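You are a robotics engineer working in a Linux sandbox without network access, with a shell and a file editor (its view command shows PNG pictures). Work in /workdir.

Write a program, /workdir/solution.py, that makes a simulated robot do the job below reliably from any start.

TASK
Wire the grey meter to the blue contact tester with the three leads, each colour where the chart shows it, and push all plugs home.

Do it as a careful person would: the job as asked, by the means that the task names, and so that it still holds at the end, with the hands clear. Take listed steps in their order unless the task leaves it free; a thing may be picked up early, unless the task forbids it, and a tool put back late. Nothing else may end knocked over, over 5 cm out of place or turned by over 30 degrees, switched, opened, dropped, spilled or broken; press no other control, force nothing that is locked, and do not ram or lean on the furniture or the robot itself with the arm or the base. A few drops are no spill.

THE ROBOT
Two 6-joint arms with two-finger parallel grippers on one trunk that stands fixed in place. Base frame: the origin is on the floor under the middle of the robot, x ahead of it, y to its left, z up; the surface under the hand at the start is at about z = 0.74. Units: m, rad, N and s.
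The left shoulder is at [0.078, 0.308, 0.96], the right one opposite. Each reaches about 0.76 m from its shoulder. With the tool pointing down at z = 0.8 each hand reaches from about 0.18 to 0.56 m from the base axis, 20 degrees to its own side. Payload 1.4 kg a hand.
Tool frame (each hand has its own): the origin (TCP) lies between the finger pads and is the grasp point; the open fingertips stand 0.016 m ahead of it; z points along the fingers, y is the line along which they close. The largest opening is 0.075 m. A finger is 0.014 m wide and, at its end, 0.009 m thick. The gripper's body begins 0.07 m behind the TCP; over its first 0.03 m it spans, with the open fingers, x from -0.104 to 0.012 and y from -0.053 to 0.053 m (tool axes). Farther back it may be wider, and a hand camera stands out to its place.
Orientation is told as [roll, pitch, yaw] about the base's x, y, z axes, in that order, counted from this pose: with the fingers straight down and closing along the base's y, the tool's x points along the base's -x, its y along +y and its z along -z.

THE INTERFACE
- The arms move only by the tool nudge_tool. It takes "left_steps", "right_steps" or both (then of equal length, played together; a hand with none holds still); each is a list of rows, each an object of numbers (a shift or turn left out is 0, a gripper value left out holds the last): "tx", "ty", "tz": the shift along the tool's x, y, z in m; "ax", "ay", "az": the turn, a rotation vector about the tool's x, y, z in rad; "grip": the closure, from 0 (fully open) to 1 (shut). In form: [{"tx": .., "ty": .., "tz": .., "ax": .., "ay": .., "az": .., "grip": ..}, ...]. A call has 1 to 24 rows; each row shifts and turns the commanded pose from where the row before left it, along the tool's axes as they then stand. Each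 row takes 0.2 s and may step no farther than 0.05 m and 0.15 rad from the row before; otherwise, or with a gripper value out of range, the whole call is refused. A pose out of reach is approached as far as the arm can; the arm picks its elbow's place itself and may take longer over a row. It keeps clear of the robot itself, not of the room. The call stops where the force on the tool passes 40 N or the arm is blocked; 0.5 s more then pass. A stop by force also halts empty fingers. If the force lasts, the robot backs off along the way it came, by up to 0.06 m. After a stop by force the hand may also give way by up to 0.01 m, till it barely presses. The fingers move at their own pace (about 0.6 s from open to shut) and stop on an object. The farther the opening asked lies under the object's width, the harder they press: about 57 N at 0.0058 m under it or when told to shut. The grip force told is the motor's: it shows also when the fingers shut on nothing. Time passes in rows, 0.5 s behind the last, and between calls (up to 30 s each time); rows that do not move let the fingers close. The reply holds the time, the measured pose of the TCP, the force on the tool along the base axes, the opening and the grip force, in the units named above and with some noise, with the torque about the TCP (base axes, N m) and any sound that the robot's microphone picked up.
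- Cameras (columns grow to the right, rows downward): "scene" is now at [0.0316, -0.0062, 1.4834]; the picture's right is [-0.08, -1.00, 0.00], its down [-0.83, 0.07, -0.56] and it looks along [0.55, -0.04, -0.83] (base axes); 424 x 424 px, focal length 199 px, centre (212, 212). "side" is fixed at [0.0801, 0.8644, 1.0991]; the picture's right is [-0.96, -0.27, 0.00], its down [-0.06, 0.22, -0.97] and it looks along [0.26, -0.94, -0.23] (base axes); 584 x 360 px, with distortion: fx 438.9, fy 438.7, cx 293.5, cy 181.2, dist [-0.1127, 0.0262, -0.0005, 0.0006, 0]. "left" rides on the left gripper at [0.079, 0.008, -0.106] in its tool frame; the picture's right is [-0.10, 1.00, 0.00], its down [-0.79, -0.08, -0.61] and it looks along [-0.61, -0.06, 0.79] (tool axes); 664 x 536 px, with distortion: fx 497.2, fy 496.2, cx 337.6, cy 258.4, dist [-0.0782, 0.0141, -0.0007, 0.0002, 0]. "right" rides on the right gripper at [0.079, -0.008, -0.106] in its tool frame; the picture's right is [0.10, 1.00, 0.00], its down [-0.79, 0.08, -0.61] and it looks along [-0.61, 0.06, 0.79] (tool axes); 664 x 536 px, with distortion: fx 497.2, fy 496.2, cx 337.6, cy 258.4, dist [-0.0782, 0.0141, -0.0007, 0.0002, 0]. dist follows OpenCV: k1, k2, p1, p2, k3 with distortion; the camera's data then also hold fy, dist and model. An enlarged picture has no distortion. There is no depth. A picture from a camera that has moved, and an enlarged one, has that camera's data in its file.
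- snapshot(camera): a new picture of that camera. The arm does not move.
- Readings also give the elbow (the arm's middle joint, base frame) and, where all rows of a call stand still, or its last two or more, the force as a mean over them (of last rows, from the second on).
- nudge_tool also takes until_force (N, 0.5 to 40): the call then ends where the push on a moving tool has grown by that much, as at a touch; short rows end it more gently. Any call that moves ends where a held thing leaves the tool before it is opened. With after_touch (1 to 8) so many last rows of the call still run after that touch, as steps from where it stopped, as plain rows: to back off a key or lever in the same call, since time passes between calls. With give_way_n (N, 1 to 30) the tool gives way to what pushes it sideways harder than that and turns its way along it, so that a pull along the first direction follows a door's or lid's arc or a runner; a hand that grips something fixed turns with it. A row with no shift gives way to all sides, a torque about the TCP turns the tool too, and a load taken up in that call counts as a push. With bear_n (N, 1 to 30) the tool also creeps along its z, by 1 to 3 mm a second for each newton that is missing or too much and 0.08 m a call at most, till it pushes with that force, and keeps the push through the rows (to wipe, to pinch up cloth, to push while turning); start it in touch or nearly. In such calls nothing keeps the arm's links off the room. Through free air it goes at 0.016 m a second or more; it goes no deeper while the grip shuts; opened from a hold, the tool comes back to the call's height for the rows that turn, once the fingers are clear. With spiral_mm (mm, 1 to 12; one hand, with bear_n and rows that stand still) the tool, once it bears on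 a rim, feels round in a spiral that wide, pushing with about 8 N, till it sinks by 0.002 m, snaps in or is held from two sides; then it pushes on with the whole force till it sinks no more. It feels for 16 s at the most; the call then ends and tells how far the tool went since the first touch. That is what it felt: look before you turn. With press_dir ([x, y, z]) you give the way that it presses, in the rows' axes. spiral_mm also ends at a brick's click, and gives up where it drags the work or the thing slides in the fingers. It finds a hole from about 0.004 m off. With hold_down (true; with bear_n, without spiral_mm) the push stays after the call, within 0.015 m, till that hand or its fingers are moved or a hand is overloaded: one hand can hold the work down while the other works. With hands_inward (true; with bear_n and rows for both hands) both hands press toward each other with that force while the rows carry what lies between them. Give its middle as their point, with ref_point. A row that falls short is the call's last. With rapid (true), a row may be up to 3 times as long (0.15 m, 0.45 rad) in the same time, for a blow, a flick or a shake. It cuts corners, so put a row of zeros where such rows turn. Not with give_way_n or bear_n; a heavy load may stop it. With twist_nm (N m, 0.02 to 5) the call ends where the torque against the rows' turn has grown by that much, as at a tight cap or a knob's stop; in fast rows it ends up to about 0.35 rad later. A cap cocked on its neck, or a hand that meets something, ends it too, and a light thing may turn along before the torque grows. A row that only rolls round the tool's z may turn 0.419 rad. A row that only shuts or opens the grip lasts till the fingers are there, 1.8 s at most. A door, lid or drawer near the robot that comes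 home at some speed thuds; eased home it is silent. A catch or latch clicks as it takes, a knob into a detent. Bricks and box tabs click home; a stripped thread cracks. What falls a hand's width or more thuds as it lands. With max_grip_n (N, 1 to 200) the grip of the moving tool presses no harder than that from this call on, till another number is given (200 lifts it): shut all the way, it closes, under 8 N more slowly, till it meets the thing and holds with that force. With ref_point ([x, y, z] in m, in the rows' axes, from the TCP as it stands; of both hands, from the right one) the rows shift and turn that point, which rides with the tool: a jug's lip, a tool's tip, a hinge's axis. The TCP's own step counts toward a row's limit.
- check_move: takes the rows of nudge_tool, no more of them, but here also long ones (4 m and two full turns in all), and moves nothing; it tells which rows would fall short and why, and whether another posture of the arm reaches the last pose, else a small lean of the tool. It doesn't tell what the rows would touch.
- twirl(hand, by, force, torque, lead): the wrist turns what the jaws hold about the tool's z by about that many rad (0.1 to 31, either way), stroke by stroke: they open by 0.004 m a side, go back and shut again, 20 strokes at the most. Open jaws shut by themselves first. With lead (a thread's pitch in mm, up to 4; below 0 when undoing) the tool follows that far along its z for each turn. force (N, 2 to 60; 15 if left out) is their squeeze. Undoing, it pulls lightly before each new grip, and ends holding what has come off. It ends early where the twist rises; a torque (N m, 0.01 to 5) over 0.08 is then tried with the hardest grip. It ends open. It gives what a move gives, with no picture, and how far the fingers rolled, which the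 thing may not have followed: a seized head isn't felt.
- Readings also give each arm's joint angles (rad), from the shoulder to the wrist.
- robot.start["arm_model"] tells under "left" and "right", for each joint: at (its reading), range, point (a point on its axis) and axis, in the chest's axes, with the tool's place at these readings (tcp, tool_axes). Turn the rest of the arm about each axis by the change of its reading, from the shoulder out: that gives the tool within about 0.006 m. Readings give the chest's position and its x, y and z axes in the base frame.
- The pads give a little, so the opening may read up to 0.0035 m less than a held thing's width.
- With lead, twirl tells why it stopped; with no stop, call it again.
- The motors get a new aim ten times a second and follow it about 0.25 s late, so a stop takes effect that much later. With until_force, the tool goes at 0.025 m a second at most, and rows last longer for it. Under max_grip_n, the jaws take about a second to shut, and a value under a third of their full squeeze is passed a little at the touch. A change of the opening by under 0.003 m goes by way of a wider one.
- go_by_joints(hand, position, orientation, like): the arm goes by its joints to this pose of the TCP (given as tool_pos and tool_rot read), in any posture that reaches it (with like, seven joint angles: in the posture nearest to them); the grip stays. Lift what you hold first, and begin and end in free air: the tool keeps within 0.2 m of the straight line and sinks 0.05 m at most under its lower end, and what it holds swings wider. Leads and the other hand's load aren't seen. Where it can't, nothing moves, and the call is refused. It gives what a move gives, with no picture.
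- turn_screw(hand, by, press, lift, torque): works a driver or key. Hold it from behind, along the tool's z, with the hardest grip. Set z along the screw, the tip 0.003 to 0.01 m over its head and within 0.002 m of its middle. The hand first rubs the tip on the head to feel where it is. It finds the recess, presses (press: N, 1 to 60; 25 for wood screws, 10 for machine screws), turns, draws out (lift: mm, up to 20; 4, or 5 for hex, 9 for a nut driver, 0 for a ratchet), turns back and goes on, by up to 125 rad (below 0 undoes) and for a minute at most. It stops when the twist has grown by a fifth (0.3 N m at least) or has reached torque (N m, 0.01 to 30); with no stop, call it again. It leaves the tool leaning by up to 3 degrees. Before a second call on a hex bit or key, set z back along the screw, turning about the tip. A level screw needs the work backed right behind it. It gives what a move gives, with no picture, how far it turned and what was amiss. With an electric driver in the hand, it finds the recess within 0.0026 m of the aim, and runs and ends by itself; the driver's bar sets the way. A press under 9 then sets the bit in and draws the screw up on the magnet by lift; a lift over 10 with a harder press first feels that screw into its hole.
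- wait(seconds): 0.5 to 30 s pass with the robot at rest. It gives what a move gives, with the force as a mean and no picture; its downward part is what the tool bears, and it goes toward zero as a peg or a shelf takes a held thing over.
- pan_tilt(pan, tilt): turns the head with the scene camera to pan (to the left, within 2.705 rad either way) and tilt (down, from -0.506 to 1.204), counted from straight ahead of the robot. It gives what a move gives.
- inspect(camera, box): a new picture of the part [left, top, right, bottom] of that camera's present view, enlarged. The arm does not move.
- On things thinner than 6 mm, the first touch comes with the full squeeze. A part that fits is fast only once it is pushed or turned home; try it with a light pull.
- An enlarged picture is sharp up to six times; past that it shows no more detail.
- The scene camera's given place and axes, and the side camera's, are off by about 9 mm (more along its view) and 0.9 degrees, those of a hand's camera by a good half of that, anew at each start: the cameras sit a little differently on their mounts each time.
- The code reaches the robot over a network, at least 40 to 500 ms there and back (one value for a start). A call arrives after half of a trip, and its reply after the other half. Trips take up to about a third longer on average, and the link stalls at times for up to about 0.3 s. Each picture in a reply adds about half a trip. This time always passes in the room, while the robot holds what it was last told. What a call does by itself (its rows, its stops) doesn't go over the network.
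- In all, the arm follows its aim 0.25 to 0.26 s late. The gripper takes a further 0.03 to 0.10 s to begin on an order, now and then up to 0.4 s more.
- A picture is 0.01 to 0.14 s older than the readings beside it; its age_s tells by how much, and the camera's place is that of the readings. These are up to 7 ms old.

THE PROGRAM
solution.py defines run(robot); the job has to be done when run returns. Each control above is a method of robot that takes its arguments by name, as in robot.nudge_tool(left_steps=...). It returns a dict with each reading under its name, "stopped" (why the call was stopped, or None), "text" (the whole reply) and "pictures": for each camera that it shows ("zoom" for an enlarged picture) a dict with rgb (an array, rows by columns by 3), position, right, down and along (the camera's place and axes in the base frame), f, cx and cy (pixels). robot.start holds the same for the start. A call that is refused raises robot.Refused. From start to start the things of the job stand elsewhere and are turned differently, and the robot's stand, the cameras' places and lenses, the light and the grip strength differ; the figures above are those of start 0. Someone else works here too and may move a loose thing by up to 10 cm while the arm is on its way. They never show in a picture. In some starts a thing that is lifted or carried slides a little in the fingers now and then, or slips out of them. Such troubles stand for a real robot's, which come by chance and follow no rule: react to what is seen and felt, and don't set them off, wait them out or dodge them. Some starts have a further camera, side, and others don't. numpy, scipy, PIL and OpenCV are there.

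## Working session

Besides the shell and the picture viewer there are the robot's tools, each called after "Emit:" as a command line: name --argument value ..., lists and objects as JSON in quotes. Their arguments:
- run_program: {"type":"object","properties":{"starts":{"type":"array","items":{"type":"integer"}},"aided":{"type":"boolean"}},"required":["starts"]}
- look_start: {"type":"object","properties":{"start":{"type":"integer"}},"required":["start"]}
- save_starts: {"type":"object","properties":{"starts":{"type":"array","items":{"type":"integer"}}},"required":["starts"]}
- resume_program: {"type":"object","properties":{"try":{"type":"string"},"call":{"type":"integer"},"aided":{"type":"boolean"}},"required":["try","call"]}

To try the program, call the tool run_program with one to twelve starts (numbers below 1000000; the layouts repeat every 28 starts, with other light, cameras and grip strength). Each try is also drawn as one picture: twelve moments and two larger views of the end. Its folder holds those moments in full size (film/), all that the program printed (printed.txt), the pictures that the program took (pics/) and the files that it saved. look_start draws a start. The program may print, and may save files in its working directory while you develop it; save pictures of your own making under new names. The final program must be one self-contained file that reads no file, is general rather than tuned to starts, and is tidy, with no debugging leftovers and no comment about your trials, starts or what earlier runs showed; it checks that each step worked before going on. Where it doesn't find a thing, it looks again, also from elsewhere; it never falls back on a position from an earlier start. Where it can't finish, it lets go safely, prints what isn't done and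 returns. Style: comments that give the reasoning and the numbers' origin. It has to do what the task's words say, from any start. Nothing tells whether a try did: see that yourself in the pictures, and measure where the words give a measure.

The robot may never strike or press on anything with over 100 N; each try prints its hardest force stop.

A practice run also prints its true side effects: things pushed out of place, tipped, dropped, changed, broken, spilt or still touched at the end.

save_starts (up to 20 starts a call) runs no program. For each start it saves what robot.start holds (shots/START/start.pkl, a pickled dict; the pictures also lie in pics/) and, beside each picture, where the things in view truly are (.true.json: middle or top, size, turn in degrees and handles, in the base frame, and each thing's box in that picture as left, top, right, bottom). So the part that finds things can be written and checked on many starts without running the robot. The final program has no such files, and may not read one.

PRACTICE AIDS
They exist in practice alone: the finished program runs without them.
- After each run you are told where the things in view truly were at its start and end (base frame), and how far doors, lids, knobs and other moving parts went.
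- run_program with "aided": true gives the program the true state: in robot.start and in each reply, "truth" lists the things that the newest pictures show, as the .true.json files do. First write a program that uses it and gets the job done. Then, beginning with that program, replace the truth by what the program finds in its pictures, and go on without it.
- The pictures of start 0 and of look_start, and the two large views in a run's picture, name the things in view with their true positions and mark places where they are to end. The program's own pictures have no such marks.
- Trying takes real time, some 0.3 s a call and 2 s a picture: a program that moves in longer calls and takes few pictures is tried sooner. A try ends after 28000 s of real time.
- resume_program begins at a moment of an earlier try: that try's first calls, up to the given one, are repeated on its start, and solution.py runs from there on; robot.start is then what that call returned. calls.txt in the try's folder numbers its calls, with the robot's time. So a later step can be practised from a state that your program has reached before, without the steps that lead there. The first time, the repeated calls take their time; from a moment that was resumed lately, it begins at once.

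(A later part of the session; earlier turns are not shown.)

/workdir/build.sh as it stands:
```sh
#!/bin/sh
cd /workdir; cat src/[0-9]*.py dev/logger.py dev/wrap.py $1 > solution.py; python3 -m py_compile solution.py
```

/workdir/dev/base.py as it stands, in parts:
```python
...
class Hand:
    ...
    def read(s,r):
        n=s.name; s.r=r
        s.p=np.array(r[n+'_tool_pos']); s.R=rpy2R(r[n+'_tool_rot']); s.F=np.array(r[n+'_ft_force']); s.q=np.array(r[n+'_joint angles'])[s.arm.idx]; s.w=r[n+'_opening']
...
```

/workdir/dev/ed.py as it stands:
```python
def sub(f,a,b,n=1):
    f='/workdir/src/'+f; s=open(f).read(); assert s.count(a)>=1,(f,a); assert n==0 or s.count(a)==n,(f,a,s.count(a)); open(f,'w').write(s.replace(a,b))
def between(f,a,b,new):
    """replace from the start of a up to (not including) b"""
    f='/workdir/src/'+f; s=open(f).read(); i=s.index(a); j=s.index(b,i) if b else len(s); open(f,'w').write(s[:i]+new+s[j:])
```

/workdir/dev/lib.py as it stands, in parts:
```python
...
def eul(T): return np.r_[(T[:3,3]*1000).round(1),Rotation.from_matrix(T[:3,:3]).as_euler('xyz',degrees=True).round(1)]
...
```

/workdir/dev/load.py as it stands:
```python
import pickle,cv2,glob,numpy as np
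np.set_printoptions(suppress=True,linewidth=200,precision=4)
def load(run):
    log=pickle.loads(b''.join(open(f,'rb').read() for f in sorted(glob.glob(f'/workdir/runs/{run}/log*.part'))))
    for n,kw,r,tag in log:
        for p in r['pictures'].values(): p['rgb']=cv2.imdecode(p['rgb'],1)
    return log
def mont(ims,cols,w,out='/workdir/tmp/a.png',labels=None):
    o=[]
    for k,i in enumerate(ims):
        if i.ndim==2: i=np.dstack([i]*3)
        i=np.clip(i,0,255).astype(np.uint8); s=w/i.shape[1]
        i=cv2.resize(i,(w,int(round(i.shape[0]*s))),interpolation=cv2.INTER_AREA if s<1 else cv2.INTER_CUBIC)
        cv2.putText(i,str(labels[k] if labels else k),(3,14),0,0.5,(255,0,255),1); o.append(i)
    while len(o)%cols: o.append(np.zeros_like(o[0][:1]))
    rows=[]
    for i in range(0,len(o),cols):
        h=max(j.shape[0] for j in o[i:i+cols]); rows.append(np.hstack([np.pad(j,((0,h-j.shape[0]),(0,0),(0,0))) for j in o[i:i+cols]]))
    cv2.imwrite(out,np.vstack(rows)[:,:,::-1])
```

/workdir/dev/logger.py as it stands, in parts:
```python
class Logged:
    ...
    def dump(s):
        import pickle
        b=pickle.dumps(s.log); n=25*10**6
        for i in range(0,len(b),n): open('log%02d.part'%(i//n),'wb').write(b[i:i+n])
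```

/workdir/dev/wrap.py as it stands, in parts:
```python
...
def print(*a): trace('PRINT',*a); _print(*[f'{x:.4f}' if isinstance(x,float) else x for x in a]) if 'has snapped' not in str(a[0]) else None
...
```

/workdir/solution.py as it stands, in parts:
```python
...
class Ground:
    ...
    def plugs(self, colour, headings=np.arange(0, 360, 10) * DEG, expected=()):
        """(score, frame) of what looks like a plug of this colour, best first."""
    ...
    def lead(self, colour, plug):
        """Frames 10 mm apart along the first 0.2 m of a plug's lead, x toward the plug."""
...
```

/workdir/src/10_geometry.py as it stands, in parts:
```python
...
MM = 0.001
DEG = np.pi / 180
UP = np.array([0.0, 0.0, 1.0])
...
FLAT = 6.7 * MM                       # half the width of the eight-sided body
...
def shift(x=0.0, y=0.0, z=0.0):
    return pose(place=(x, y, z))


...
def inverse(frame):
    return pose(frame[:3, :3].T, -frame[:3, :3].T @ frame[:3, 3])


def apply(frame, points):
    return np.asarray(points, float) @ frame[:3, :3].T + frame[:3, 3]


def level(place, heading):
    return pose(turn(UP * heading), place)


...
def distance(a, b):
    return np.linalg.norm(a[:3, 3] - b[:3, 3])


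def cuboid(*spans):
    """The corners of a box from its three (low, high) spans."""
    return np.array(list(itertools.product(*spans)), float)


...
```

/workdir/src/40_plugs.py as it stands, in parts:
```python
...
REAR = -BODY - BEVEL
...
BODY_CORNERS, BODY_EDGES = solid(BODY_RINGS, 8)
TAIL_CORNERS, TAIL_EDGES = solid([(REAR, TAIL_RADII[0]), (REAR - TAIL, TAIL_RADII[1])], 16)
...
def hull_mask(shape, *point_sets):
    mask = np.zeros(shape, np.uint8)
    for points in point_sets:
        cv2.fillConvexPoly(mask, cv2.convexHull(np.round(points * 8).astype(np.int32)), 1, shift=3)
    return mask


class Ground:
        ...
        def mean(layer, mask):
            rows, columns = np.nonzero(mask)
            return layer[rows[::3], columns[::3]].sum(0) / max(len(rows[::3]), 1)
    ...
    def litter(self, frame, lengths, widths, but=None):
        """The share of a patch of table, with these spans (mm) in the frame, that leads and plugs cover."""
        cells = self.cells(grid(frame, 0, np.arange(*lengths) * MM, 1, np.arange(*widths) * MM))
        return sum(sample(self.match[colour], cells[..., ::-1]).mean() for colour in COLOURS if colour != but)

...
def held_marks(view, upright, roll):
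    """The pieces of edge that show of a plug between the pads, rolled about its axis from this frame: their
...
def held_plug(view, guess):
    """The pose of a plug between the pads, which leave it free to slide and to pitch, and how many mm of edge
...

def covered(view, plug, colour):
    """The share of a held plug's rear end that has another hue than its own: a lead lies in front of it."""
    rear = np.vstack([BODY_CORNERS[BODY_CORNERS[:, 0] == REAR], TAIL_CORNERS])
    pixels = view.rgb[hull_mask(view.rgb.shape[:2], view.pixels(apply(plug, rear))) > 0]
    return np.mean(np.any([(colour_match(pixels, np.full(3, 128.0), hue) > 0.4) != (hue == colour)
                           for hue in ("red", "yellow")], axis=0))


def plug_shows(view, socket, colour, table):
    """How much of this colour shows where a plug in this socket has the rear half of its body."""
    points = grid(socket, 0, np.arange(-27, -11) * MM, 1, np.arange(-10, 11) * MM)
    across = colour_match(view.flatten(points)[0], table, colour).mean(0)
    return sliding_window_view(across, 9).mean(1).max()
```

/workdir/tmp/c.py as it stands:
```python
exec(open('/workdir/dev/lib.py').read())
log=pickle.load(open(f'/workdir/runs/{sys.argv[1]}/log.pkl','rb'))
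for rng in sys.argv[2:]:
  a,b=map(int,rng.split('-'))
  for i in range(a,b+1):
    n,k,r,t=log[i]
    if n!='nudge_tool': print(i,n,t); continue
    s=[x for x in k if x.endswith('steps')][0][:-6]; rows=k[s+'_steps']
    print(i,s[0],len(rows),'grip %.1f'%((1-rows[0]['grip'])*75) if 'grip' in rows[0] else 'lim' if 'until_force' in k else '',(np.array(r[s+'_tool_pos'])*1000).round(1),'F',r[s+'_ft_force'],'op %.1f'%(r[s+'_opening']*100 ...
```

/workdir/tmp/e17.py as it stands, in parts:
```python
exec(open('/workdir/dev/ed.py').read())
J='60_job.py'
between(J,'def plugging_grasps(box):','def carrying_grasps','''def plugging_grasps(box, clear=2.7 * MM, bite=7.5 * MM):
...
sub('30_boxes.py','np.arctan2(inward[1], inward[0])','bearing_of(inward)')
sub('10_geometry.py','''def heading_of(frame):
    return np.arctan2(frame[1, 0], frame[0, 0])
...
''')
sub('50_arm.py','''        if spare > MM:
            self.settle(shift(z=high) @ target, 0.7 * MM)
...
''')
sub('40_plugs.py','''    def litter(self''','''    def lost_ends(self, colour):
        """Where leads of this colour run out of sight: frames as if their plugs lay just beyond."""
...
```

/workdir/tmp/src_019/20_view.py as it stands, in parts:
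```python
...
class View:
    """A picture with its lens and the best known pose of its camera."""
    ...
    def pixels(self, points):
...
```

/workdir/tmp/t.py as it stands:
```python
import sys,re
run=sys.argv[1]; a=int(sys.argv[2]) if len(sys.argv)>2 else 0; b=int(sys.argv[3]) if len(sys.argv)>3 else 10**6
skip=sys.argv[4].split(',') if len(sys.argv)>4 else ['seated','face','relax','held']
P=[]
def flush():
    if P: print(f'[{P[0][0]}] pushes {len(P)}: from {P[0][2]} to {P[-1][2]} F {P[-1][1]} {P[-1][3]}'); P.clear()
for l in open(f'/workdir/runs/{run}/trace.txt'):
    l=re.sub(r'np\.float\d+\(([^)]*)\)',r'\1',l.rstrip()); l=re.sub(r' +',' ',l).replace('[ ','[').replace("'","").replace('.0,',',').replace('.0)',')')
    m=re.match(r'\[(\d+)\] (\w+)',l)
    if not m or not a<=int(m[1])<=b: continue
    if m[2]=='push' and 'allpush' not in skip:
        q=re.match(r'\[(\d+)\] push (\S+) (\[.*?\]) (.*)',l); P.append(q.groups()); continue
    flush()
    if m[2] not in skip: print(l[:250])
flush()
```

Emit:
run_program --starts '[40,45,49,51,31,33,34,74]' --aided true

```text
start 40: the program ran to its end; ended at 574 s after 339 calls; force stops 0; side effects: none; picture: runs/022_start40/film.png
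truly, at the start (base frame, m): black test lead middle [0.327, -0.088, 0.744]; black plug middle [0.415, 0.114, 0.747], turned -92.0 degrees; black plug middle [0.389, -0.295, 0.747], turned -91.0 degrees; yellow test lead middle [0.323, -0.097, 0.743]; yellow plug middle [0.432, 0.152, 0.747], turned -90.0 degrees; yellow plug middle [0.429, -0.345, 0.747], turned -91.0 degrees; red test lead middle [0.351, -0.103, 0.743]; red plug middle [0.5, 0.184, 0.747], turned -91.0 degrees; red plug middle [0.465, -0.405, 0.747], turned -96.0 degrees; blue contact tester middle [0.597, -0.189, 0.789], turned -91.0 degrees
truly, at the end (base frame, m): black test lead middle [0.388, -0.11, 0.763]; black plug middle [0.528, -0.04, 0.787], turned -79.0 degrees; black plug middle [0.52, -0.121, 0.787], turned -91.0 degrees; yellow test lead middle [0.361, -0.103, 0.754]; yellow plug middle [0.511, 0.046, 0.787], turned -79.0 degrees; yellow plug middle [0.517, -0.253, 0.787], turned -91.0 degrees; red test lead middle [0.372, -0.078, 0.755]; red plug middle [0.503, 0.09, 0.787], turned -79.0 degrees; red plug middle [0.518, -0.165, 0.787], turned -91.0 degrees
seated 6 cpu 185

start 45: the program ran to its end; ended at 673 s after 416 calls; force stops 0; side effects: none; picture: runs/022_start45/film.png
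truly, at the start (base frame, m): black test lead middle [0.4, -0.169, 0.743]; black plug middle [0.446, 0.044, 0.747], turned -82.0 degrees; black plug middle [0.5, -0.362, 0.747], turned -82.0 degrees; yellow test lead middle [0.316, -0.096, 0.742]; yellow plug middle [0.441, 0.144, 0.747], turned -95.0 degrees; yellow plug middle [0.397, -0.354, 0.747], turned -95.0 degrees; red test lead middle [0.302, -0.101, 0.742]; red plug middle [0.458, 0.182, 0.747], turned -95.0 degrees; red plug middle [0.407, -0.406, 0.747], turned -95.0 degrees; blue contact tester middle [0.546, -0.215, 0.789], turned -95.0 degrees; grey meter middle [0.565, 0.031, 0.798], turned -85.0 degrees
truly, at the end (base frame, m): black test lead middle [0.408, -0.174, 0.768]; black plug middle [0.492, -0.042, 0.787], turned -85.0 degrees; black plug middle [0.472, -0.142, 0.787], turned -95.0 degrees; yellow test lead middle [0.316, -0.111, 0.755]; yellow plug middle [0.485, 0.046, 0.787], turned -85.0 degrees; yellow plug middle [0.461, -0.274, 0.787], turned -95.0 degrees; red test lead middle [0.278, -0.077, 0.75]; red plug middle [0.481, 0.09, 0.787], turned -85.0 degrees; red plug middle [0.468, -0.186, 0.787], turned -95.0 degrees
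seated 6 cpu 207

start 49: the program ran to its end; ended at 695 s after 402 calls; force stops 0; side effects: none; picture: runs/022_start49/film.png
truly, at the start (base frame, m): black test lead middle [0.306, -0.03, 0.743]; black plug middle [0.389, 0.172, 0.747], turned -93.0 degrees; black plug middle [0.37, -0.238, 0.747], turned -93.0 degrees; yellow test lead middle [0.284, -0.042, 0.742]; yellow plug middle [0.397, 0.204, 0.747], turned -92.0 degrees; yellow plug middle [0.376, -0.296, 0.747], turned -92.0 degrees; red test lead middle [0.268, -0.028, 0.742]; red plug middle [0.425, 0.255, 0.747], turned -95.0 degrees; red plug middle [0.373, -0.333, 0.747], turned -95.0 degrees; blue contact tester middle [0.536, -0.152, 0.789], turned -92.0 degrees; grey meter middle [0.532, 0.091, 0.798], turned -83.0 degrees
truly, at the end (base frame, m): black test lead middle [0.407, -0.078, 0.759]; black plug middle [0.461, 0.016, 0.787], turned -83.0 degrees; black plug middle [0.459, -0.083, 0.787], turned -92.0 degrees; yellow test lead middle [0.3, -0.082, 0.755]; yellow plug middle [0.451, 0.103, 0.787], turned -83.0 degrees; yellow plug middle [0.455, -0.215, 0.786], turned -92.0 degrees; red test lead middle [0.254, -0.016, 0.744]; red plug middle [0.445, 0.147, 0.787], turned -83.0 degrees; red plug middle [0.458, -0.127, 0.787], turned -92.0 degrees
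Trying again: another lead lies between the fingers with the yellow plug.
seated 6 cpu 226

start 51: the program ran to its end; ended at 623 s after 321 calls; force stops 0; side effects: none; picture: runs/022_start51/film.png
truly, at the start (base frame, m): black test lead middle [0.349, -0.037, 0.743]; black plug middle [0.447, 0.15, 0.747], turned -103.0 degrees; black plug middle [0.389, -0.255, 0.747], turned -103.0 degrees; yellow test lead middle [0.31, 0.061, 0.743]; yellow plug middle [0.397, 0.319, 0.747], turned -85.0 degrees; yellow plug middle [0.439, -0.176, 0.747], turned -85.0 degrees; red test lead middle [0.285, -0.039, 0.739]; red plug middle [0.346, 0.275, 0.747], turned -77.0 degrees; red plug middle [0.477, -0.299, 0.747], turned -78.0 degrees; blue contact tester middle [0.572, -0.153, 0.789], turned -91.0 degrees; grey meter middle [0.618, 0.067, 0.798], turned -90.0 degrees
truly, at the end (base frame, m): black test lead middle [0.381, -0.06, 0.761]; black plug middle [0.54, 0.001, 0.787], turned -90.0 degrees; black plug middle [0.494, -0.086, 0.787], turned -91.0 degrees; yellow test lead middle [0.368, -0.024, 0.758]; yellow plug middle [0.539, 0.089, 0.787], turned -90.0 degrees; yellow plug middle [0.491, -0.217, 0.787], turned -91.0 degrees; red test lead middle [0.311, 0.01, 0.746]; red plug middle [0.538, 0.133, 0.787], turned -89.0 degrees; red plug middle [0.493, -0.129, 0.787], turned -91.0 degrees
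seated 6 cpu 188

start 31: the program ran to its end; ended at 790 s after 456 calls; force stops 0; side effects: none; picture: runs/022_start31/film.png
truly, at the start (base frame, m): black test lead middle [0.272, -0.031, 0.744]; black plug middle [0.313, 0.186, 0.747], turned -78.0 degrees; black plug middle [0.357, -0.223, 0.747], turned -78.0 degrees; yellow test lead middle [0.269, -0.083, 0.743]; yellow plug middle [0.393, 0.161, 0.747], turned -93.0 degrees; yellow plug middle [0.333, -0.338, 0.747], turned -99.0 degrees; red test lead middle [0.314, -0.065, 0.742]; red plug middle [0.44, 0.232, 0.747], turned -89.0 degrees; red plug middle [0.449, -0.358, 0.747], turned -89.0 degrees; blue contact tester middle [0.534, -0.211, 0.789], turned -102.0 degrees; grey meter middle [0.553, 0.033, 0.798], turned -72.0 degrees
truly, at the end (base frame, m): black test lead middle [0.373, -0.073, 0.769]; black plug middle [0.498, -0.055, 0.787], turned -72.0 degrees; black plug middle [0.47, -0.131, 0.787], turned -102.0 degrees; yellow test lead middle [0.297, -0.107, 0.756]; yellow plug middle [0.471, 0.029, 0.787], turned -72.0 degrees; yellow plug middle [0.443, -0.26, 0.786], turned -101.0 degrees; red test lead middle [0.321, -0.074, 0.754]; red plug middle [0.456, 0.071, 0.787], turned -72.0 degrees; red plug middle [0.459, -0.173, 0.787], turned -101.0 degrees
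Trying again: something holds the right hand.
Trying again: something holds the right hand.
seated 6 cpu 227

start 33: the program ran to its end; ended at 779 s after 360 calls; force stops 0; side effects: none; picture: runs/022_start33/film.png
truly, at the start (base frame, m): black test lead middle [0.393, -0.039, 0.743]; black plug middle [0.48, 0.159, 0.747], turned -94.0 degrees; black plug middle [0.451, -0.249, 0.747], turned -98.0 degrees; yellow test lead middle [0.373, 0.067, 0.743]; yellow plug middle [0.533, 0.289, 0.747], turned -101.0 degrees; yellow plug middle [0.42, -0.191, 0.747], turned -98.0 degrees; red test lead middle [0.404, -0.103, 0.744]; red plug middle [0.491, 0.201, 0.747], turned -83.0 degrees; red plug middle [0.579, -0.382, 0.747], turned -84.0 degrees; blue contact tester middle [0.589, -0.16, 0.789], turned -105.0 degrees
truly, at the end (base frame, m): black test lead middle [0.401, -0.031, 0.764]; black plug middle [0.54, 0.015, 0.787], turned -88.0 degrees; black plug middle [0.529, -0.076, 0.787], turned -105.0 degrees; yellow test lead middle [0.368, 0.003, 0.757]; yellow plug middle [0.537, 0.103, 0.787], turned -88.0 degrees; yellow plug middle [0.495, -0.204, 0.787], turned -105.0 degrees; red test lead middle [0.381, -0.033, 0.758]; red plug middle [0.536, 0.147, 0.787], turned -88.0 degrees; red plug middle [0.518, -0.119, 0.787], turned -105.0 degrees
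seated 6 cpu 280

start 34: the program ran to its end; ended at 788 s after 373 calls; force stops 0; side effects: none; picture: runs/022_start34/film.png
truly, at the start (base frame, m): black test lead middle [0.381, -0.034, 0.743]; black plug middle [0.452, 0.172, 0.747], turned -89.0 degrees; black plug middle [0.459, -0.238, 0.747], turned -89.0 degrees; yellow test lead middle [0.303, -0.054, 0.742]; yellow plug middle [0.384, 0.205, 0.747], turned -85.0 degrees; yellow plug middle [0.429, -0.293, 0.747], turned -85.0 degrees; red test lead middle [0.499, -0.053, 0.742]; red plug middle [0.567, 0.267, 0.747], turned -88.0 degrees; blue contact tester middle [0.588, -0.171, 0.789], turned -102.0 degrees
truly, at the end (base frame, m): black test lead middle [0.385, -0.051, 0.76]; black plug middle [0.521, 0.009, 0.787], turned -90.0 degrees; black plug middle [0.524, -0.091, 0.787], turned -101.0 degrees; yellow test lead middle [0.35, -0.035, 0.755]; yellow plug middle [0.521, 0.097, 0.787], turned -90.0 degrees; yellow plug middle [0.496, -0.22, 0.787], turned -101.0 degrees; red test lead middle [0.453, -0.058, 0.758]; red plug middle [0.52, 0.141, 0.787], turned -90.0 degrees
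seated 6 cpu 229

start 74: the program ran to its end; ended at 1040 s after 456 calls; force stops 0; side effects: none; picture: runs/022_start74/film.png
truly, at the start (base frame, m): black test lead middle [0.385, -0.058, 0.743]; black plug middle [0.52, 0.114, 0.747], turned -107.0 degrees; black plug middle [0.391, -0.272, 0.747], turned -106.0 degrees; yellow test lead middle [0.392, -0.169, 0.743]; yellow plug middle [0.543, 0.052, 0.747], turned -103.0 degrees; yellow plug middle [0.432, -0.435, 0.747], turned -106.0 degrees; red test lead middle [0.374, -0.256, 0.743]; red plug middle [0.45, 0.05, 0.747], turned -81.0 degrees; red plug middle [0.55, -0.532, 0.747], turned -82.0 degrees; blue contact tester middle [0.562, -0.312, 0.789], turned -85.0 degrees
truly, at the end (base frame, m): black test lead middle [0.34, -0.166, 0.765]; black plug middle [0.461, -0.146, 0.787], turned -92.0 degrees; black plug middle [0.477, -0.254, 0.787], turned -84.0 degrees; yellow test lead middle [0.35, -0.175, 0.756]; yellow plug middle [0.463, -0.058, 0.787], turned -92.0 degrees; yellow plug middle [0.488, -0.385, 0.787], turned -85.0 degrees; red test lead middle [0.32, -0.208, 0.755]; red plug middle [0.464, -0.014, 0.787], turned -91.0 degrees; red plug middle [0.481, -0.298, 0.787], turned -85.0 degrees
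seated 6 cpu 322
```

```bash
cd /workdir; python3 tmp/t.py 022_start31 0 999 seated,face,relax,held,line,seek,see,loose,mount,EXC | cut -c1-230 | grep -B7 -A4 "Trying again"; echo; python3 tmp/t.py 022_start49 0 999 seated,face,relax,held,line,seek,see,loose,mount,EXC | cut -c1-170 | grep -B6 -A4 "Trying again"; grep -h anchor runs/022_*/trace.txt | awk '{$1="";$2=""; print}' | tr -d '[]' | awk '{h=sqrt($1*$1+$2*$2); printf "%.0f/%.0f ", h,$3} END{print ""}'
```

```text
[329] JOB (yellow, tester, 3) right [414.1 -239.2 746.7 0. 0. 20. ] carry 7.49
[332] anchor [-2.5 2.4 -1.1]
[334] anchor [0.1 0.3 0.5]
[334] plan carry 7.71 0.00 [-33.2 0. 15.1 180. 30. 180. ] slide -36.20 1.04 32.00
[350] grip 1.51 12.00 [1.5 -0.2 2.7]
[353] STOP stopped in row 3 (right hand): the force on the tool changed by as much as was asked; the commanded pose now lies on the rows line, as far along as the tool got [0.6 2.9 0.2]
[354] STOP stopped in row 3 (right hand): the force on the tool changed by as much as was asked; the commanded pose now lies on the rows line, as far along as the tool got [0.2 3.3 -1.6]
[354] PRINT Trying again: something holds the right hand.
[371] OFF [16.5 -4.9 13. 1.9 -0.8 -2.5] [-0.3 0.4 0. ]
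[375] JOB (yellow, tester, 3) right [392.1 -239. 746.7 0. 0. 30. ] carry 8.50
[378] anchor [-2.7 2.9 -2.1]
[380] anchor [-0.2 -1.2 1.1]
[380] plan carry 8.50 0.00 [-24.8 0. 14.1 180. 45. 180. ] slide -18.20 0.00 36.46
[393] grip 1.46 12.00 [0.2 0.8 0.2]
[396] OFF [-5.1 23.4 1. -5.4 -0.8 1. ] [1.1 5.6 -1.1]
[397] STOP stopped in row 1 (right hand): the force on the tool changed by as much as was asked; the commanded pose now lies on the rows line, as far along as the tool got [1.9 3.6 -0.4]
[397] PRINT Trying again: something holds the right hand.
[400] OFF [21.6 -5.1 13.9 1.5 -1.8 -3.1] [0. 1.4 1.8]
[404] JOB (yellow, tester, 3) right [381.1 -226. 746.7 0. 0. 30. ] plug 0.89
[407] anchor [-3.6 2.5 -0.5]
[409] anchor [0.1 -0.1 -0.4]

[183] JOB (yellow, tester, 3) right [393.9 -294.1 746.7 0. 0. 20. ] plug 0.89
[185] anchor [-8.6 1.5 -0.7]
[187] anchor [-0.5 -0.5 1.1]
[187] plan plug 0.89 0.00 [-34.5 0. 10.1 180. 40. 180. ] slide 0.00 0.00 0.00
[197] grip 0.92 12.00 [-1. -1.2 1.8]
[199] covered 0.15
[199] PRINT Trying again: another lead lies between the fingers with the yellow plug.
[222] JOB (red, meter, 0) left [429.8 252.9 746.7 0. 0. 0. ] plug 0.89
[224] anchor [4.7 5.2 -7.4]
[228] anchor [-1.8 0.2 4.7]
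[228] plan plug 0.89 0.00 [-34.2 0. 9.6 180. 45. 180. ] slide 0.00 0.00 0.00
1/-2 2/2 8/-3 3/-2 1/-2 1/2 9/-3 2/-1 13/-2 2/0 9/-2 2/-2 3/-1 0/0 4/-2 1/1 4/-0 0/-0 2/-2 2/4 7/-2 2/3 4/-8 5/7 6/-3 2/4 7/-1 5/3 8/-3 5/4 5/-2 2/0 4/-2 3/2 8/-0 3/-1 13/-3 3/-2 6/-3 2/1 6/-2 1/2 9/-3 7/8 11/-10 3/1 23/-3 13/5 13/-9 1/3 13/-1 6/3 11/-6 3/3 3/-2 3/1 6/-2 1/1 4/-2 1/1 7/-2 3/1 3/-6 4/5 4/-9 3/6 5/-5 3/6 7/-6 1/3 3/1 1/1 9/-1 1/1 7/-7 2/5 5/-3 3/4 8/-1 1/1 9/-2 1/2 3/3 1/-3 5/-4 1/1 6/2 2/-2 14/2 4/-4 10/-2 3/-0 9/-1 2/-1 6/3 1/-3 6/6 3/-3 4/-5 4/6 1/-10 4/6 4/-6 3/5 0/4 1/-2 
```

```bash
cd /workdir; python3 tmp/c.py 022_start31 346-404 | cut -c1-190; python3 - <<'E'
import sys; sys.path.insert(0,'dev')
from load import *
log=load('022_start31'); l2=load('022_start49'); l3=load('021_start43'); l4=load('021_start92')
P=lambda l,i:list(l[i][2]['pictures'].values())[0]['rgb']
mont([P(log,i) for i in (332,334,378,380,407)]+[P(l2,199),P(l3,302),P(l4,146)],4,480,labels=[332,334,378,380,407,'49/199','43/302','92/146'])
E
```

```text
Traceback (most recent call last):
  File "/workdir/tmp/c.py", line 2, in <module>
    log=pickle.load(open(f'/workdir/runs/{sys.argv[1]}/log.pkl','rb'))
                    ~~~~^^^^^^^^^^^^^^^^^^^^^^^^^^^^^^^^^^^^^^^^^^^^^
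FileNotFoundError: [Errno 2] No such file or directory: '/workdir/runs/022_start31/log.pkl'
```

View /workdir/tmp/a.png

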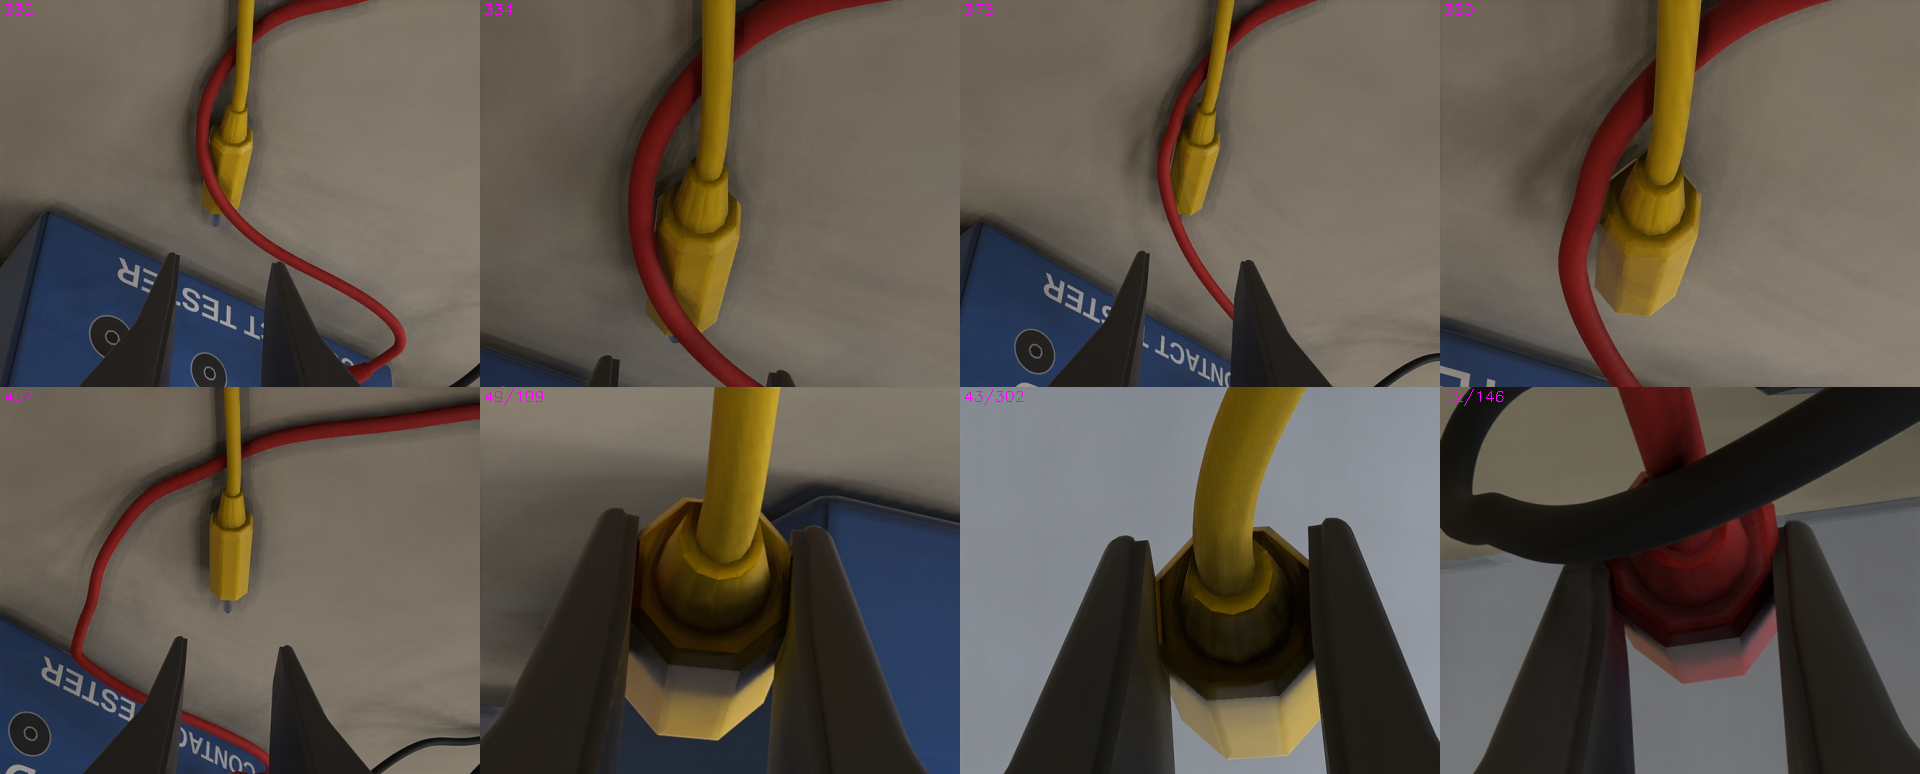

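```bash
cd /workdir; sed -i "s#log=pickle.load(open(f'/workdir/runs/{sys.argv\[1\]}/log.pkl','rb'))#log=pickle.loads(b''.join(open(f,'rb').read() for f in sorted(__import__('glob').glob(f'/workdir/runs/{sys.argv[1]}/log*.part'))))#" tmp/c.py
cat > tmp/cv0.py <<'E'
exec(open('/workdir/dev/lib.py').read())
import os
out=[]
for f in sorted(glob.glob('/workdir/runs/02[12]_*')):
    run=os.path.basename(f); log=load(run)
    for i,(n,k,r,t) in enumerate(log):
        if t=='check_held':
            st=r['state']; v=View(r['pictures']['zoom'],st['frame'])
            plug,fit=held_plug(v,st['pose']@st['held'])
            rear = np.vstack([BODY_CORNERS[BODY_CORNERS[:, 0] == REAR], TAIL_CORNERS])
            px=v.rgb[hull_mask(v.rgb.shape[:2], v.pixels(apply(plug, rear))) > 0]
            out.append((run,i,st['job'][0],px[::5].astype(np.uint8),covered(v,plug,st['job'][0]),fit,inverse(plug)@st['pose'],inverse(st['held'])))
pickle.dump(out,open('/workdir/tmp/cov.pkl','wb'))
E
time python3 tmp/cv0.py
cat > tmp/cv1.py <<'E'
import pickle,numpy as np
np.set_printoptions(suppress=True,linewidth=200,precision=2)
out=pickle.load(open('/workdir/tmp/cov.pkl','rb'))
for c in('red','yellow','black'):
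    o=[x for x in out if x[2]==c]
    print(c,len(o),'old',np.sort([x[4] for x in o])[-8:])
    for off in (3,):
        gr=np.array([np.percentile(np.log((x[3][:,1]+off+0.)/(x[3][:,0]+off+0.)),[10,50,90]) for x in o])
        br=np.array([np.percentile(np.log((x[3][:,2]+off+0.)/(x[3][:,0]+off+0.)),[10,50,90]) for x in o])
        for nm,a in(('g/r',gr),('b/r',br)): print(' ',nm,'p10 low',np.sort(a[:,0])[:3],'p50',np.percentile(a[:,1],[0,50,100]),'p90 high',np.sort(a[:,2])[-4:])
E
python3 tmp/cv1.py
```

```text
Still running in the background as job /tmp/bash_jobs.1000/f477d9719eb2 (pid 2436).
```

```bash
cat /tmp/bash_jobs.1000/f477d9719eb2/std*; top -bn1 | head -12
```

```text
top - 18:08:28 up  1:36,  0 users,  load average: 1.19, 1.14, 1.21
Tasks: 76 total, 2 running, 74 sleep, 0 d-sleep, 0 stopped, 0 zombie
%Cpu(s): 38.5 us,  9.6 sy,  0.0 ni, 28.8 id,  1.9 wa,  0.0 hi,  0.0 si, 21.2 st 
MiB Mem :   3987.3 total,   3101.1 free,    720.6 used,    393.8 buff/cache     
MiB Swap:      0.0 total,      0.0 free,      0.0 used.   3266.7 avail Mem 

  PID USER      PR  NI    VIRT    RES    SHR S  %CPU  %MEM     TIME+ COMMAND
 2440 agent     20   0  837676 443708  56100 R  81.5  10.9  15:56.21 python3.13
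  935 root      20   0   21056  15368   5544 S   4.5   0.4   1:39.33 python3.13
 2654 agent     20   0    8484   5592   3336 R   4.5   0.1   0:00.03 top
    1 root      10 -10   62896  11356   8928 S   0.0   0.3   0:46.50 process_a+
    2 root      20   0       0      0      0 S   0.0   0.0   0:00.01 kthreadd
```

```bash
cd /workdir; cat > src/00_head.py <<'E'
"""Wire the meter to the contact tester as the chart shows it.

The head reads the chart and finds the boxes and the plugs. Each hand then studies a box's face from close by,
which corrects its motors' readings: these are off by some millimetres and degrees, and a socket takes a pin from
only 1.5 mm off. The plugs go in one at a time. A hand takes a plug by its flats, measures in a picture how it sits
in the fingers and where the socket is, and pushes with a growing force until the plug is heard to snap home. A plug
that cannot be taken so is first laid somewhere else, or drawn into the open by its lead. Before each step and at
the end the head checks all sockets, so whatever went wrong or was moved is taken up again.

Lengths are in m and angles in rad, unless they are marked otherwise. Poses are 4 x 4 matrices in the base frame.
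"""
E
cat > final.sh <<'E'
#!/bin/sh
cd /workdir; cat src/[0-9]*.py | grep -v -E '^\s*(trace\(|RES\.append)' > solution.py; python3 -m py_compile solution.py
awk 'length>120{print FILENAME": "FNR": "length}' solution.py; grep -n -E 'trace|RES|eul\(' solution.py
E
chmod +x final.sh; ./final.sh; awk 'length>120' solution.py
```

```text
solution.py: 668: 123
solution.py: 841: 121
solution.py: 1401: 127
solution.py: 1781: 121
solution.py: 1786: 122
solution.py: 1828: 123
        return np.maximum((seen[..., :2] @ [1, 1j] * (normals @ [1, -1j]) ** 2).real, 0), (seen[..., 2:] * normals).sum(-1)
SNAG = 9                              # N: twice what a free lead and the joints' friction show, half of what moves a box
        swing, radius, height, lean, roll = ((15, 0.25, 1.45, 95, 90), (0, 0.31, 1.38, 75, 90), (10, 0.31, 1.3, 75, 45))[style]
        for x, y, heading in itertools.product((-0.05, -0.08, -0.11), np.arange(-0.3, 0.31, 0.03), range(-120, 121, 20)):
            cost = 20 * self.ground.litter(spot, (-50, 15), (-25, 25)) + abs(heading) / 60 + 4 * distance(spot, hand.pose)
                places.append((per_metre * length + abs(bend) + 10 * self.ground.litter(spot, (-40, -10), (-22, 22)), spot,
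```

```bash
cat /tmp/bash_jobs.1000/f477d9719eb2/std*; top -bn1 | sed -n 7,9p; ls -la /workdir/tmp/cov.pkl
```

```text
  PID USER      PR  NI    VIRT    RES    SHR S  %CPU  %MEM     TIME+ COMMAND
 2440 agent     20   0  837676 443708  56100 R  88.7  10.9  20:21.67 python3.13
  935 root      20   0   21056  15368   5544 S   4.7   0.4   1:45.85 python3.13
ls: cannot access '/workdir/tmp/cov.pkl': No such file or directory
```

```bash
cat /tmp/bash_jobs.1000/f477d9719eb2/std*
```

```text
real	32m30.524s
user	26m28.965s
sys	0m12.275s
/workdir/tmp/cv1.py:8: RuntimeWarning: divide by zero encountered in divide
  gr=np.array([np.percentile(np.log((x[3][:,1]+off+0.)/(x[3][:,0]+off+0.)),[10,50,90]) for x in o])
/workdir/tmp/cv1.py:9: RuntimeWarning: divide by zero encountered in divide
  br=np.array([np.percentile(np.log((x[3][:,2]+off+0.)/(x[3][:,0]+off+0.)),[10,50,90]) for x in o])
red 95 old [0.01 0.01 0.01 0.02 0.02 0.02 0.03 0.31]
  g/r p10 low [-1.79 -1.73 -1.72] p50 [-1.42 -1.27 -1.06] p90 high [-0.93 -0.92 -0.92 -0.05]
  b/r p10 low [-1.97 -1.96 -1.94] p50 [-1.58 -1.32 -1.13] p90 high [-0.94 -0.94 -0.89 -0.06]
yellow 98 old [0.04 0.04 0.06 0.07 0.07 0.08 0.15 0.15]
  g/r p10 low [-0.53 -0.48 -0.46] p50 [-0.37 -0.26 -0.17] p90 high [-0.16 -0.15 -0.15 -0.15]
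  b/r p10 low [-3.02 -2.97 -2.96] p50 [-2.2  -1.9  -1.54] p90 high [-1.31 -1.3  -1.29 -1.03]
black 99 old [0. 0. 0. 0. 0. 0. 0. 0.]
  g/r p10 low [-0.29 -0.29 -0.24] p50 [-0.15  0.    0.11] p90 high [0.18 0.19 0.19 0.2 ]
  b/r p10 low [-0.51 -0.41 -0.41] p50 [-0.24  0.02  0.27] p90 high [0.38 0.38 0.41 0.41]
```

```bash
cd /workdir; python3 - <<'E'
exec(open('/workdir/dev/ed.py').read())
between('40_plugs.py','def covered','def plug_shows','''def covered(view, plug, colour):
    """The share of a held plug's rear end that has another hue than its own: a lead lies in front of it. In light
    and in shade, red's green and yellow's blue are under 0.4 of their red, and black's are over 0.6."""
    rear = np.vstack([BODY_CORNERS[BODY_CORNERS[:, 0] == REAR], TAIL_CORNERS])
    red, green, blue = view.rgb[hull_mask(view.rgb.shape[:2], view.pixels(apply(plug, rear))) > 0].T + 3
    return np.mean(np.select([green < 0.48 * red, blue < 0.48 * red], ["red", "yellow"], "black") != colour)


''')
sub('40_plugs.py','''        return np.maximum((seen[..., :2] @ [1, 1j] * (normals @ [1, -1j]) ** 2).real, 0), (seen[..., 2:] * normals).sum(-1)
''','''        edge = (seen[..., :2] @ [1, 1j] * (normals @ [1, -1j]) ** 2).real
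        return np.maximum(edge, 0), (seen[..., 2:] * normals).sum(-1)
''')
sub('50_arm.py','''

SNAG = 9                              # N: twice what a free lead and the joints' friction show, half of what moves a box
''','''# N: twice what a free lead and the joints' friction show, and half of what moves a box.
SNAG = 9
''')
sub('60_job.py','''        swing, radius, height, lean, roll = ((15, 0.25, 1.45, 95, 90), (0, 0.31, 1.38, 75, 90), (10, 0.31, 1.3, 75, 45))[style]
''','''        styles = (15, 0.25, 1.45, 95, 90), (0, 0.31, 1.38, 75, 90), (10, 0.31, 1.3, 75, 45)
        swing, radius, height, lean, roll = styles[style]
''')
sub('60_job.py','''        for x, y, heading in itertools.product((-0.05, -0.08, -0.11), np.arange(-0.3, 0.31, 0.03), range(-120, 121, 20)):
            spot = room.middle @ level([x, y, FLAT], heading * DEG)
''','''        for x, y, heading in cuboid((-0.05, -0.08, -0.11), np.arange(-0.3, 0.31, 0.03), range(-120, 121, 20)):
            spot = room.middle @ level([x, y, FLAT], heading * DEG)
''')
sub('60_job.py','''            cost = 20 * self.ground.litter(spot, (-50, 15), (-25, 25)) + abs(heading) / 60 + 4 * distance(spot, hand.pose)
''','''            cost = 20 * self.ground.litter(spot, (-50, 15), (-25, 25)) + abs(heading) / 60 \\
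                + 4 * distance(spot, hand.pose)
''')
sub('60_job.py','''                places.append((per_metre * length + abs(bend) + 10 * self.ground.litter(spot, (-40, -10), (-22, 22)), spot,
                               [shift(*way * share + UP * 10 * MM) @ target for share in (0.3, 0.6, 1)], hand))
''','''                cost = per_metre * length + abs(bend) + 10 * self.ground.litter(spot, (-40, -10), (-22, 22))
                poses = [shift(*way * share + UP * 10 * MM) @ target for share in (0.3, 0.6, 1)]
                places.append((cost, spot, poses, hand))
''')
sub('10_geometry.py','''"""The corners of a box from its three (low, high) spans."""''','''"""All triples of these values: the corners of a box, if they are its three (low, high) spans."""''')
E
cat > tmp/cv1.py <<'E'
exec(open('/workdir/dev/lib.py').read())
out=pickle.load(open('/workdir/tmp/cov.pkl','rb'))
for c in('red','yellow','black'):
    v=[]
    for x in out:
        if x[2]==c:
            red,green,blue=x[3].astype(float).T+3
            v.append(np.mean(np.select([green < 0.48 * red, blue < 0.48 * red], ["red", "yellow"], "black") != c))
    print(c,np.sort(v)[-6:])
# consistency of the held fits
for x in out:
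    d=eul(x[6])-eul(x[7])
    if x[5]<2.5 or abs(d[4])>3.5 or abs(d[2])>3: print(x[0],x[1],x[2],'fit %.1f'%x[5],eul(x[6])[[0,2,4]],'prior',eul(x[7])[[0,2,4]])
E
python3 tmp/cv1.py; ./build.sh
```

```text
red [0.02 0.02 0.02 0.03 0.04 0.35]
yellow [0.01 0.01 0.01 0.02 0.02 0.03]
black [0.   0.   0.   0.   0.   0.01]
021_start32 147 black fit 0.2 [-28.    9.8  44. ] prior [-34.2   9.6  45. ]
021_start39 94 black fit 2.1 [-33.5  10.3  44.1] prior [-33.   10.2  44. ]
021_start40 95 black fit 3.6 [-36.8   9.6  45.1] prior [-34.5  10.1  40. ]
021_start40 147 yellow fit 6.8 [-37.5   8.4  48.6] prior [-34.2   9.6  45. ]
021_start41 136 black fit -0.5 [-39.9   9.6  46.2] prior [-34.9   8.9  46.3]
021_start41 193 red fit 1.9 [-29.7   9.2  44.1] prior [-33.6   9.9  44. ]
021_start43 302 yellow fit 0.9 [-39.7   9.9  42.6] prior [-34.2   9.6  45. ]
021_start83 312 black fit 1.6 [-35.8  10.   47.2] prior [-34.7  10.2  46.6]
021_start92 146 red fit -2.1 [-25.1   8.4  45.9] prior [-33.    9.6  45. ]
021_start92 245 red fit 4.6 [-36.3  12.8  45.7] prior [-34.2   9.6  45. ]
021_start92 277 red fit 7.8 [-34.3  13.   41.4] prior [-34.8  12.5  45.6]
021_start92 351 black fit 3.5 [-37.    8.5  45.7] prior [-34.5  10.1  40. ]
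021_start92 436 yellow fit 2.7 [-34.3   8.5  48.7] prior [-33.    9.6  45. ]
021_start94 154 black fit 2.0 [-34.8  11.9  43.7] prior [-34.2   9.6  45. ]
022_start31 36 black fit 2.2 [-33.7   9.1  43.3] prior [-34.5  10.1  40. ]
022_start31 98 yellow fit 12.1 [-35.2  13.2  43.4] prior [-34.5   9.5  45.4]
022_start34 259 red fit 1.0 [-27.6   9.6  44.1] prior [-33.6  10.2  44.6]
022_start40 85 black fit 3.8 [-35.7   9.7  44.2] prior [-34.5  10.1  40. ]
022_start45 49 black fit 1.9 [-33.2   9.5  45. ] prior [-33.7   9.5  45.3]
022_start45 376 black fit 8.0 [-37.   10.2  35.5] prior [-36.9   9.1  41.1]
022_start45 385 black fit 4.1 [-37.    9.5  39.4] prior [-36.3   9.9  35.5]
022_start49 42 black fit 0.5 [-39.4  10.5  45.6] prior [-34.    9.6  45.7]
022_start74 40 black fit 6.5 [-31.7   8.5  49.2] prior [-33.    9.6  45. ]
022_start74 156 black fit 0.9 [-39.2   8.8  58.8] prior [-33.6  10.4  44.1]
022_start74 160 black fit -1.0 [-41.6  11.9  44. ] prior [-37.4   8.8  58.8]
022_start74 246 red fit 2.1 [-34.6  10.3  44.7] prior [-33.6  10.1  44.9]
```

```bash
cd /workdir; cat tmp/m3.py; cat > tmp/m4.py <<'E'
exec(open('/workdir/dev/lib.py').read())
out=pickle.load(open('/workdir/tmp/cov.pkl','rb'))
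want=[('022_start74',156),('022_start74',160),('021_start41',136),('021_start32',147),('022_start49',42),('022_start45',376),('022_start34',259),('021_start43',302),('021_start41',193),('021_start39',94)]
ims=[];lab=[];H=[]
for run,i in want:
    log=load(run); r=log[i][2]; st=r['state']; v=View(r['pictures']['zoom'],st['frame'])
    x=[x for x in out if x[0]==run and x[1]==i][0]; plug=st['pose']@inverse(x[6])
    H.append((run,i,r['pictures']['zoom'],st))
    im=np.clip(255*(v.rgb/255)**0.6,0,255).astype(np.uint8).copy()
    m,l,n,xs,step=held_marks(v,plug,0)
    for p in v.pixels(m): cv2.circle(im,tuple(np.round(p).astype(int)),2,(0,255,0),-1)
    ims.append(im[:,80:-80]); lab.append(f'{run[4:]} {i}')
pickle.dump(H,open('/workdir/tmp/weak.pkl','wb'))
mont(ims,5,390,labels=lab)
E
python3 tmp/m4.py
```

```text
exec(open('/workdir/dev/lib.py').read())
run=sys.argv[1]; log=load(run); ims=[];lab=[]
for i in map(int,sys.argv[2].split(',')):
    st=log[i][2]['state']; v=View(log[i][2]['pictures']['zoom'],st['frame']); g=st['pose']@st['held']
    p,fit=held_plug(v,g); im=v.rgb.copy()
    for f,c in((g,(255,0,255)),(p,(0,255,0))):
        for a,b in plug_marks(v,f)[0]: line3(im,v,apply(f,a),apply(f,b),c)
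    ims+=[v.rgb,im]; lab+=[f'{i}',f'{fit:.1f}']; print(i,eul(inverse(g)@p),fit,covered(v,p,st['job'][0]))
mont(ims,4,450,labels=lab)
```

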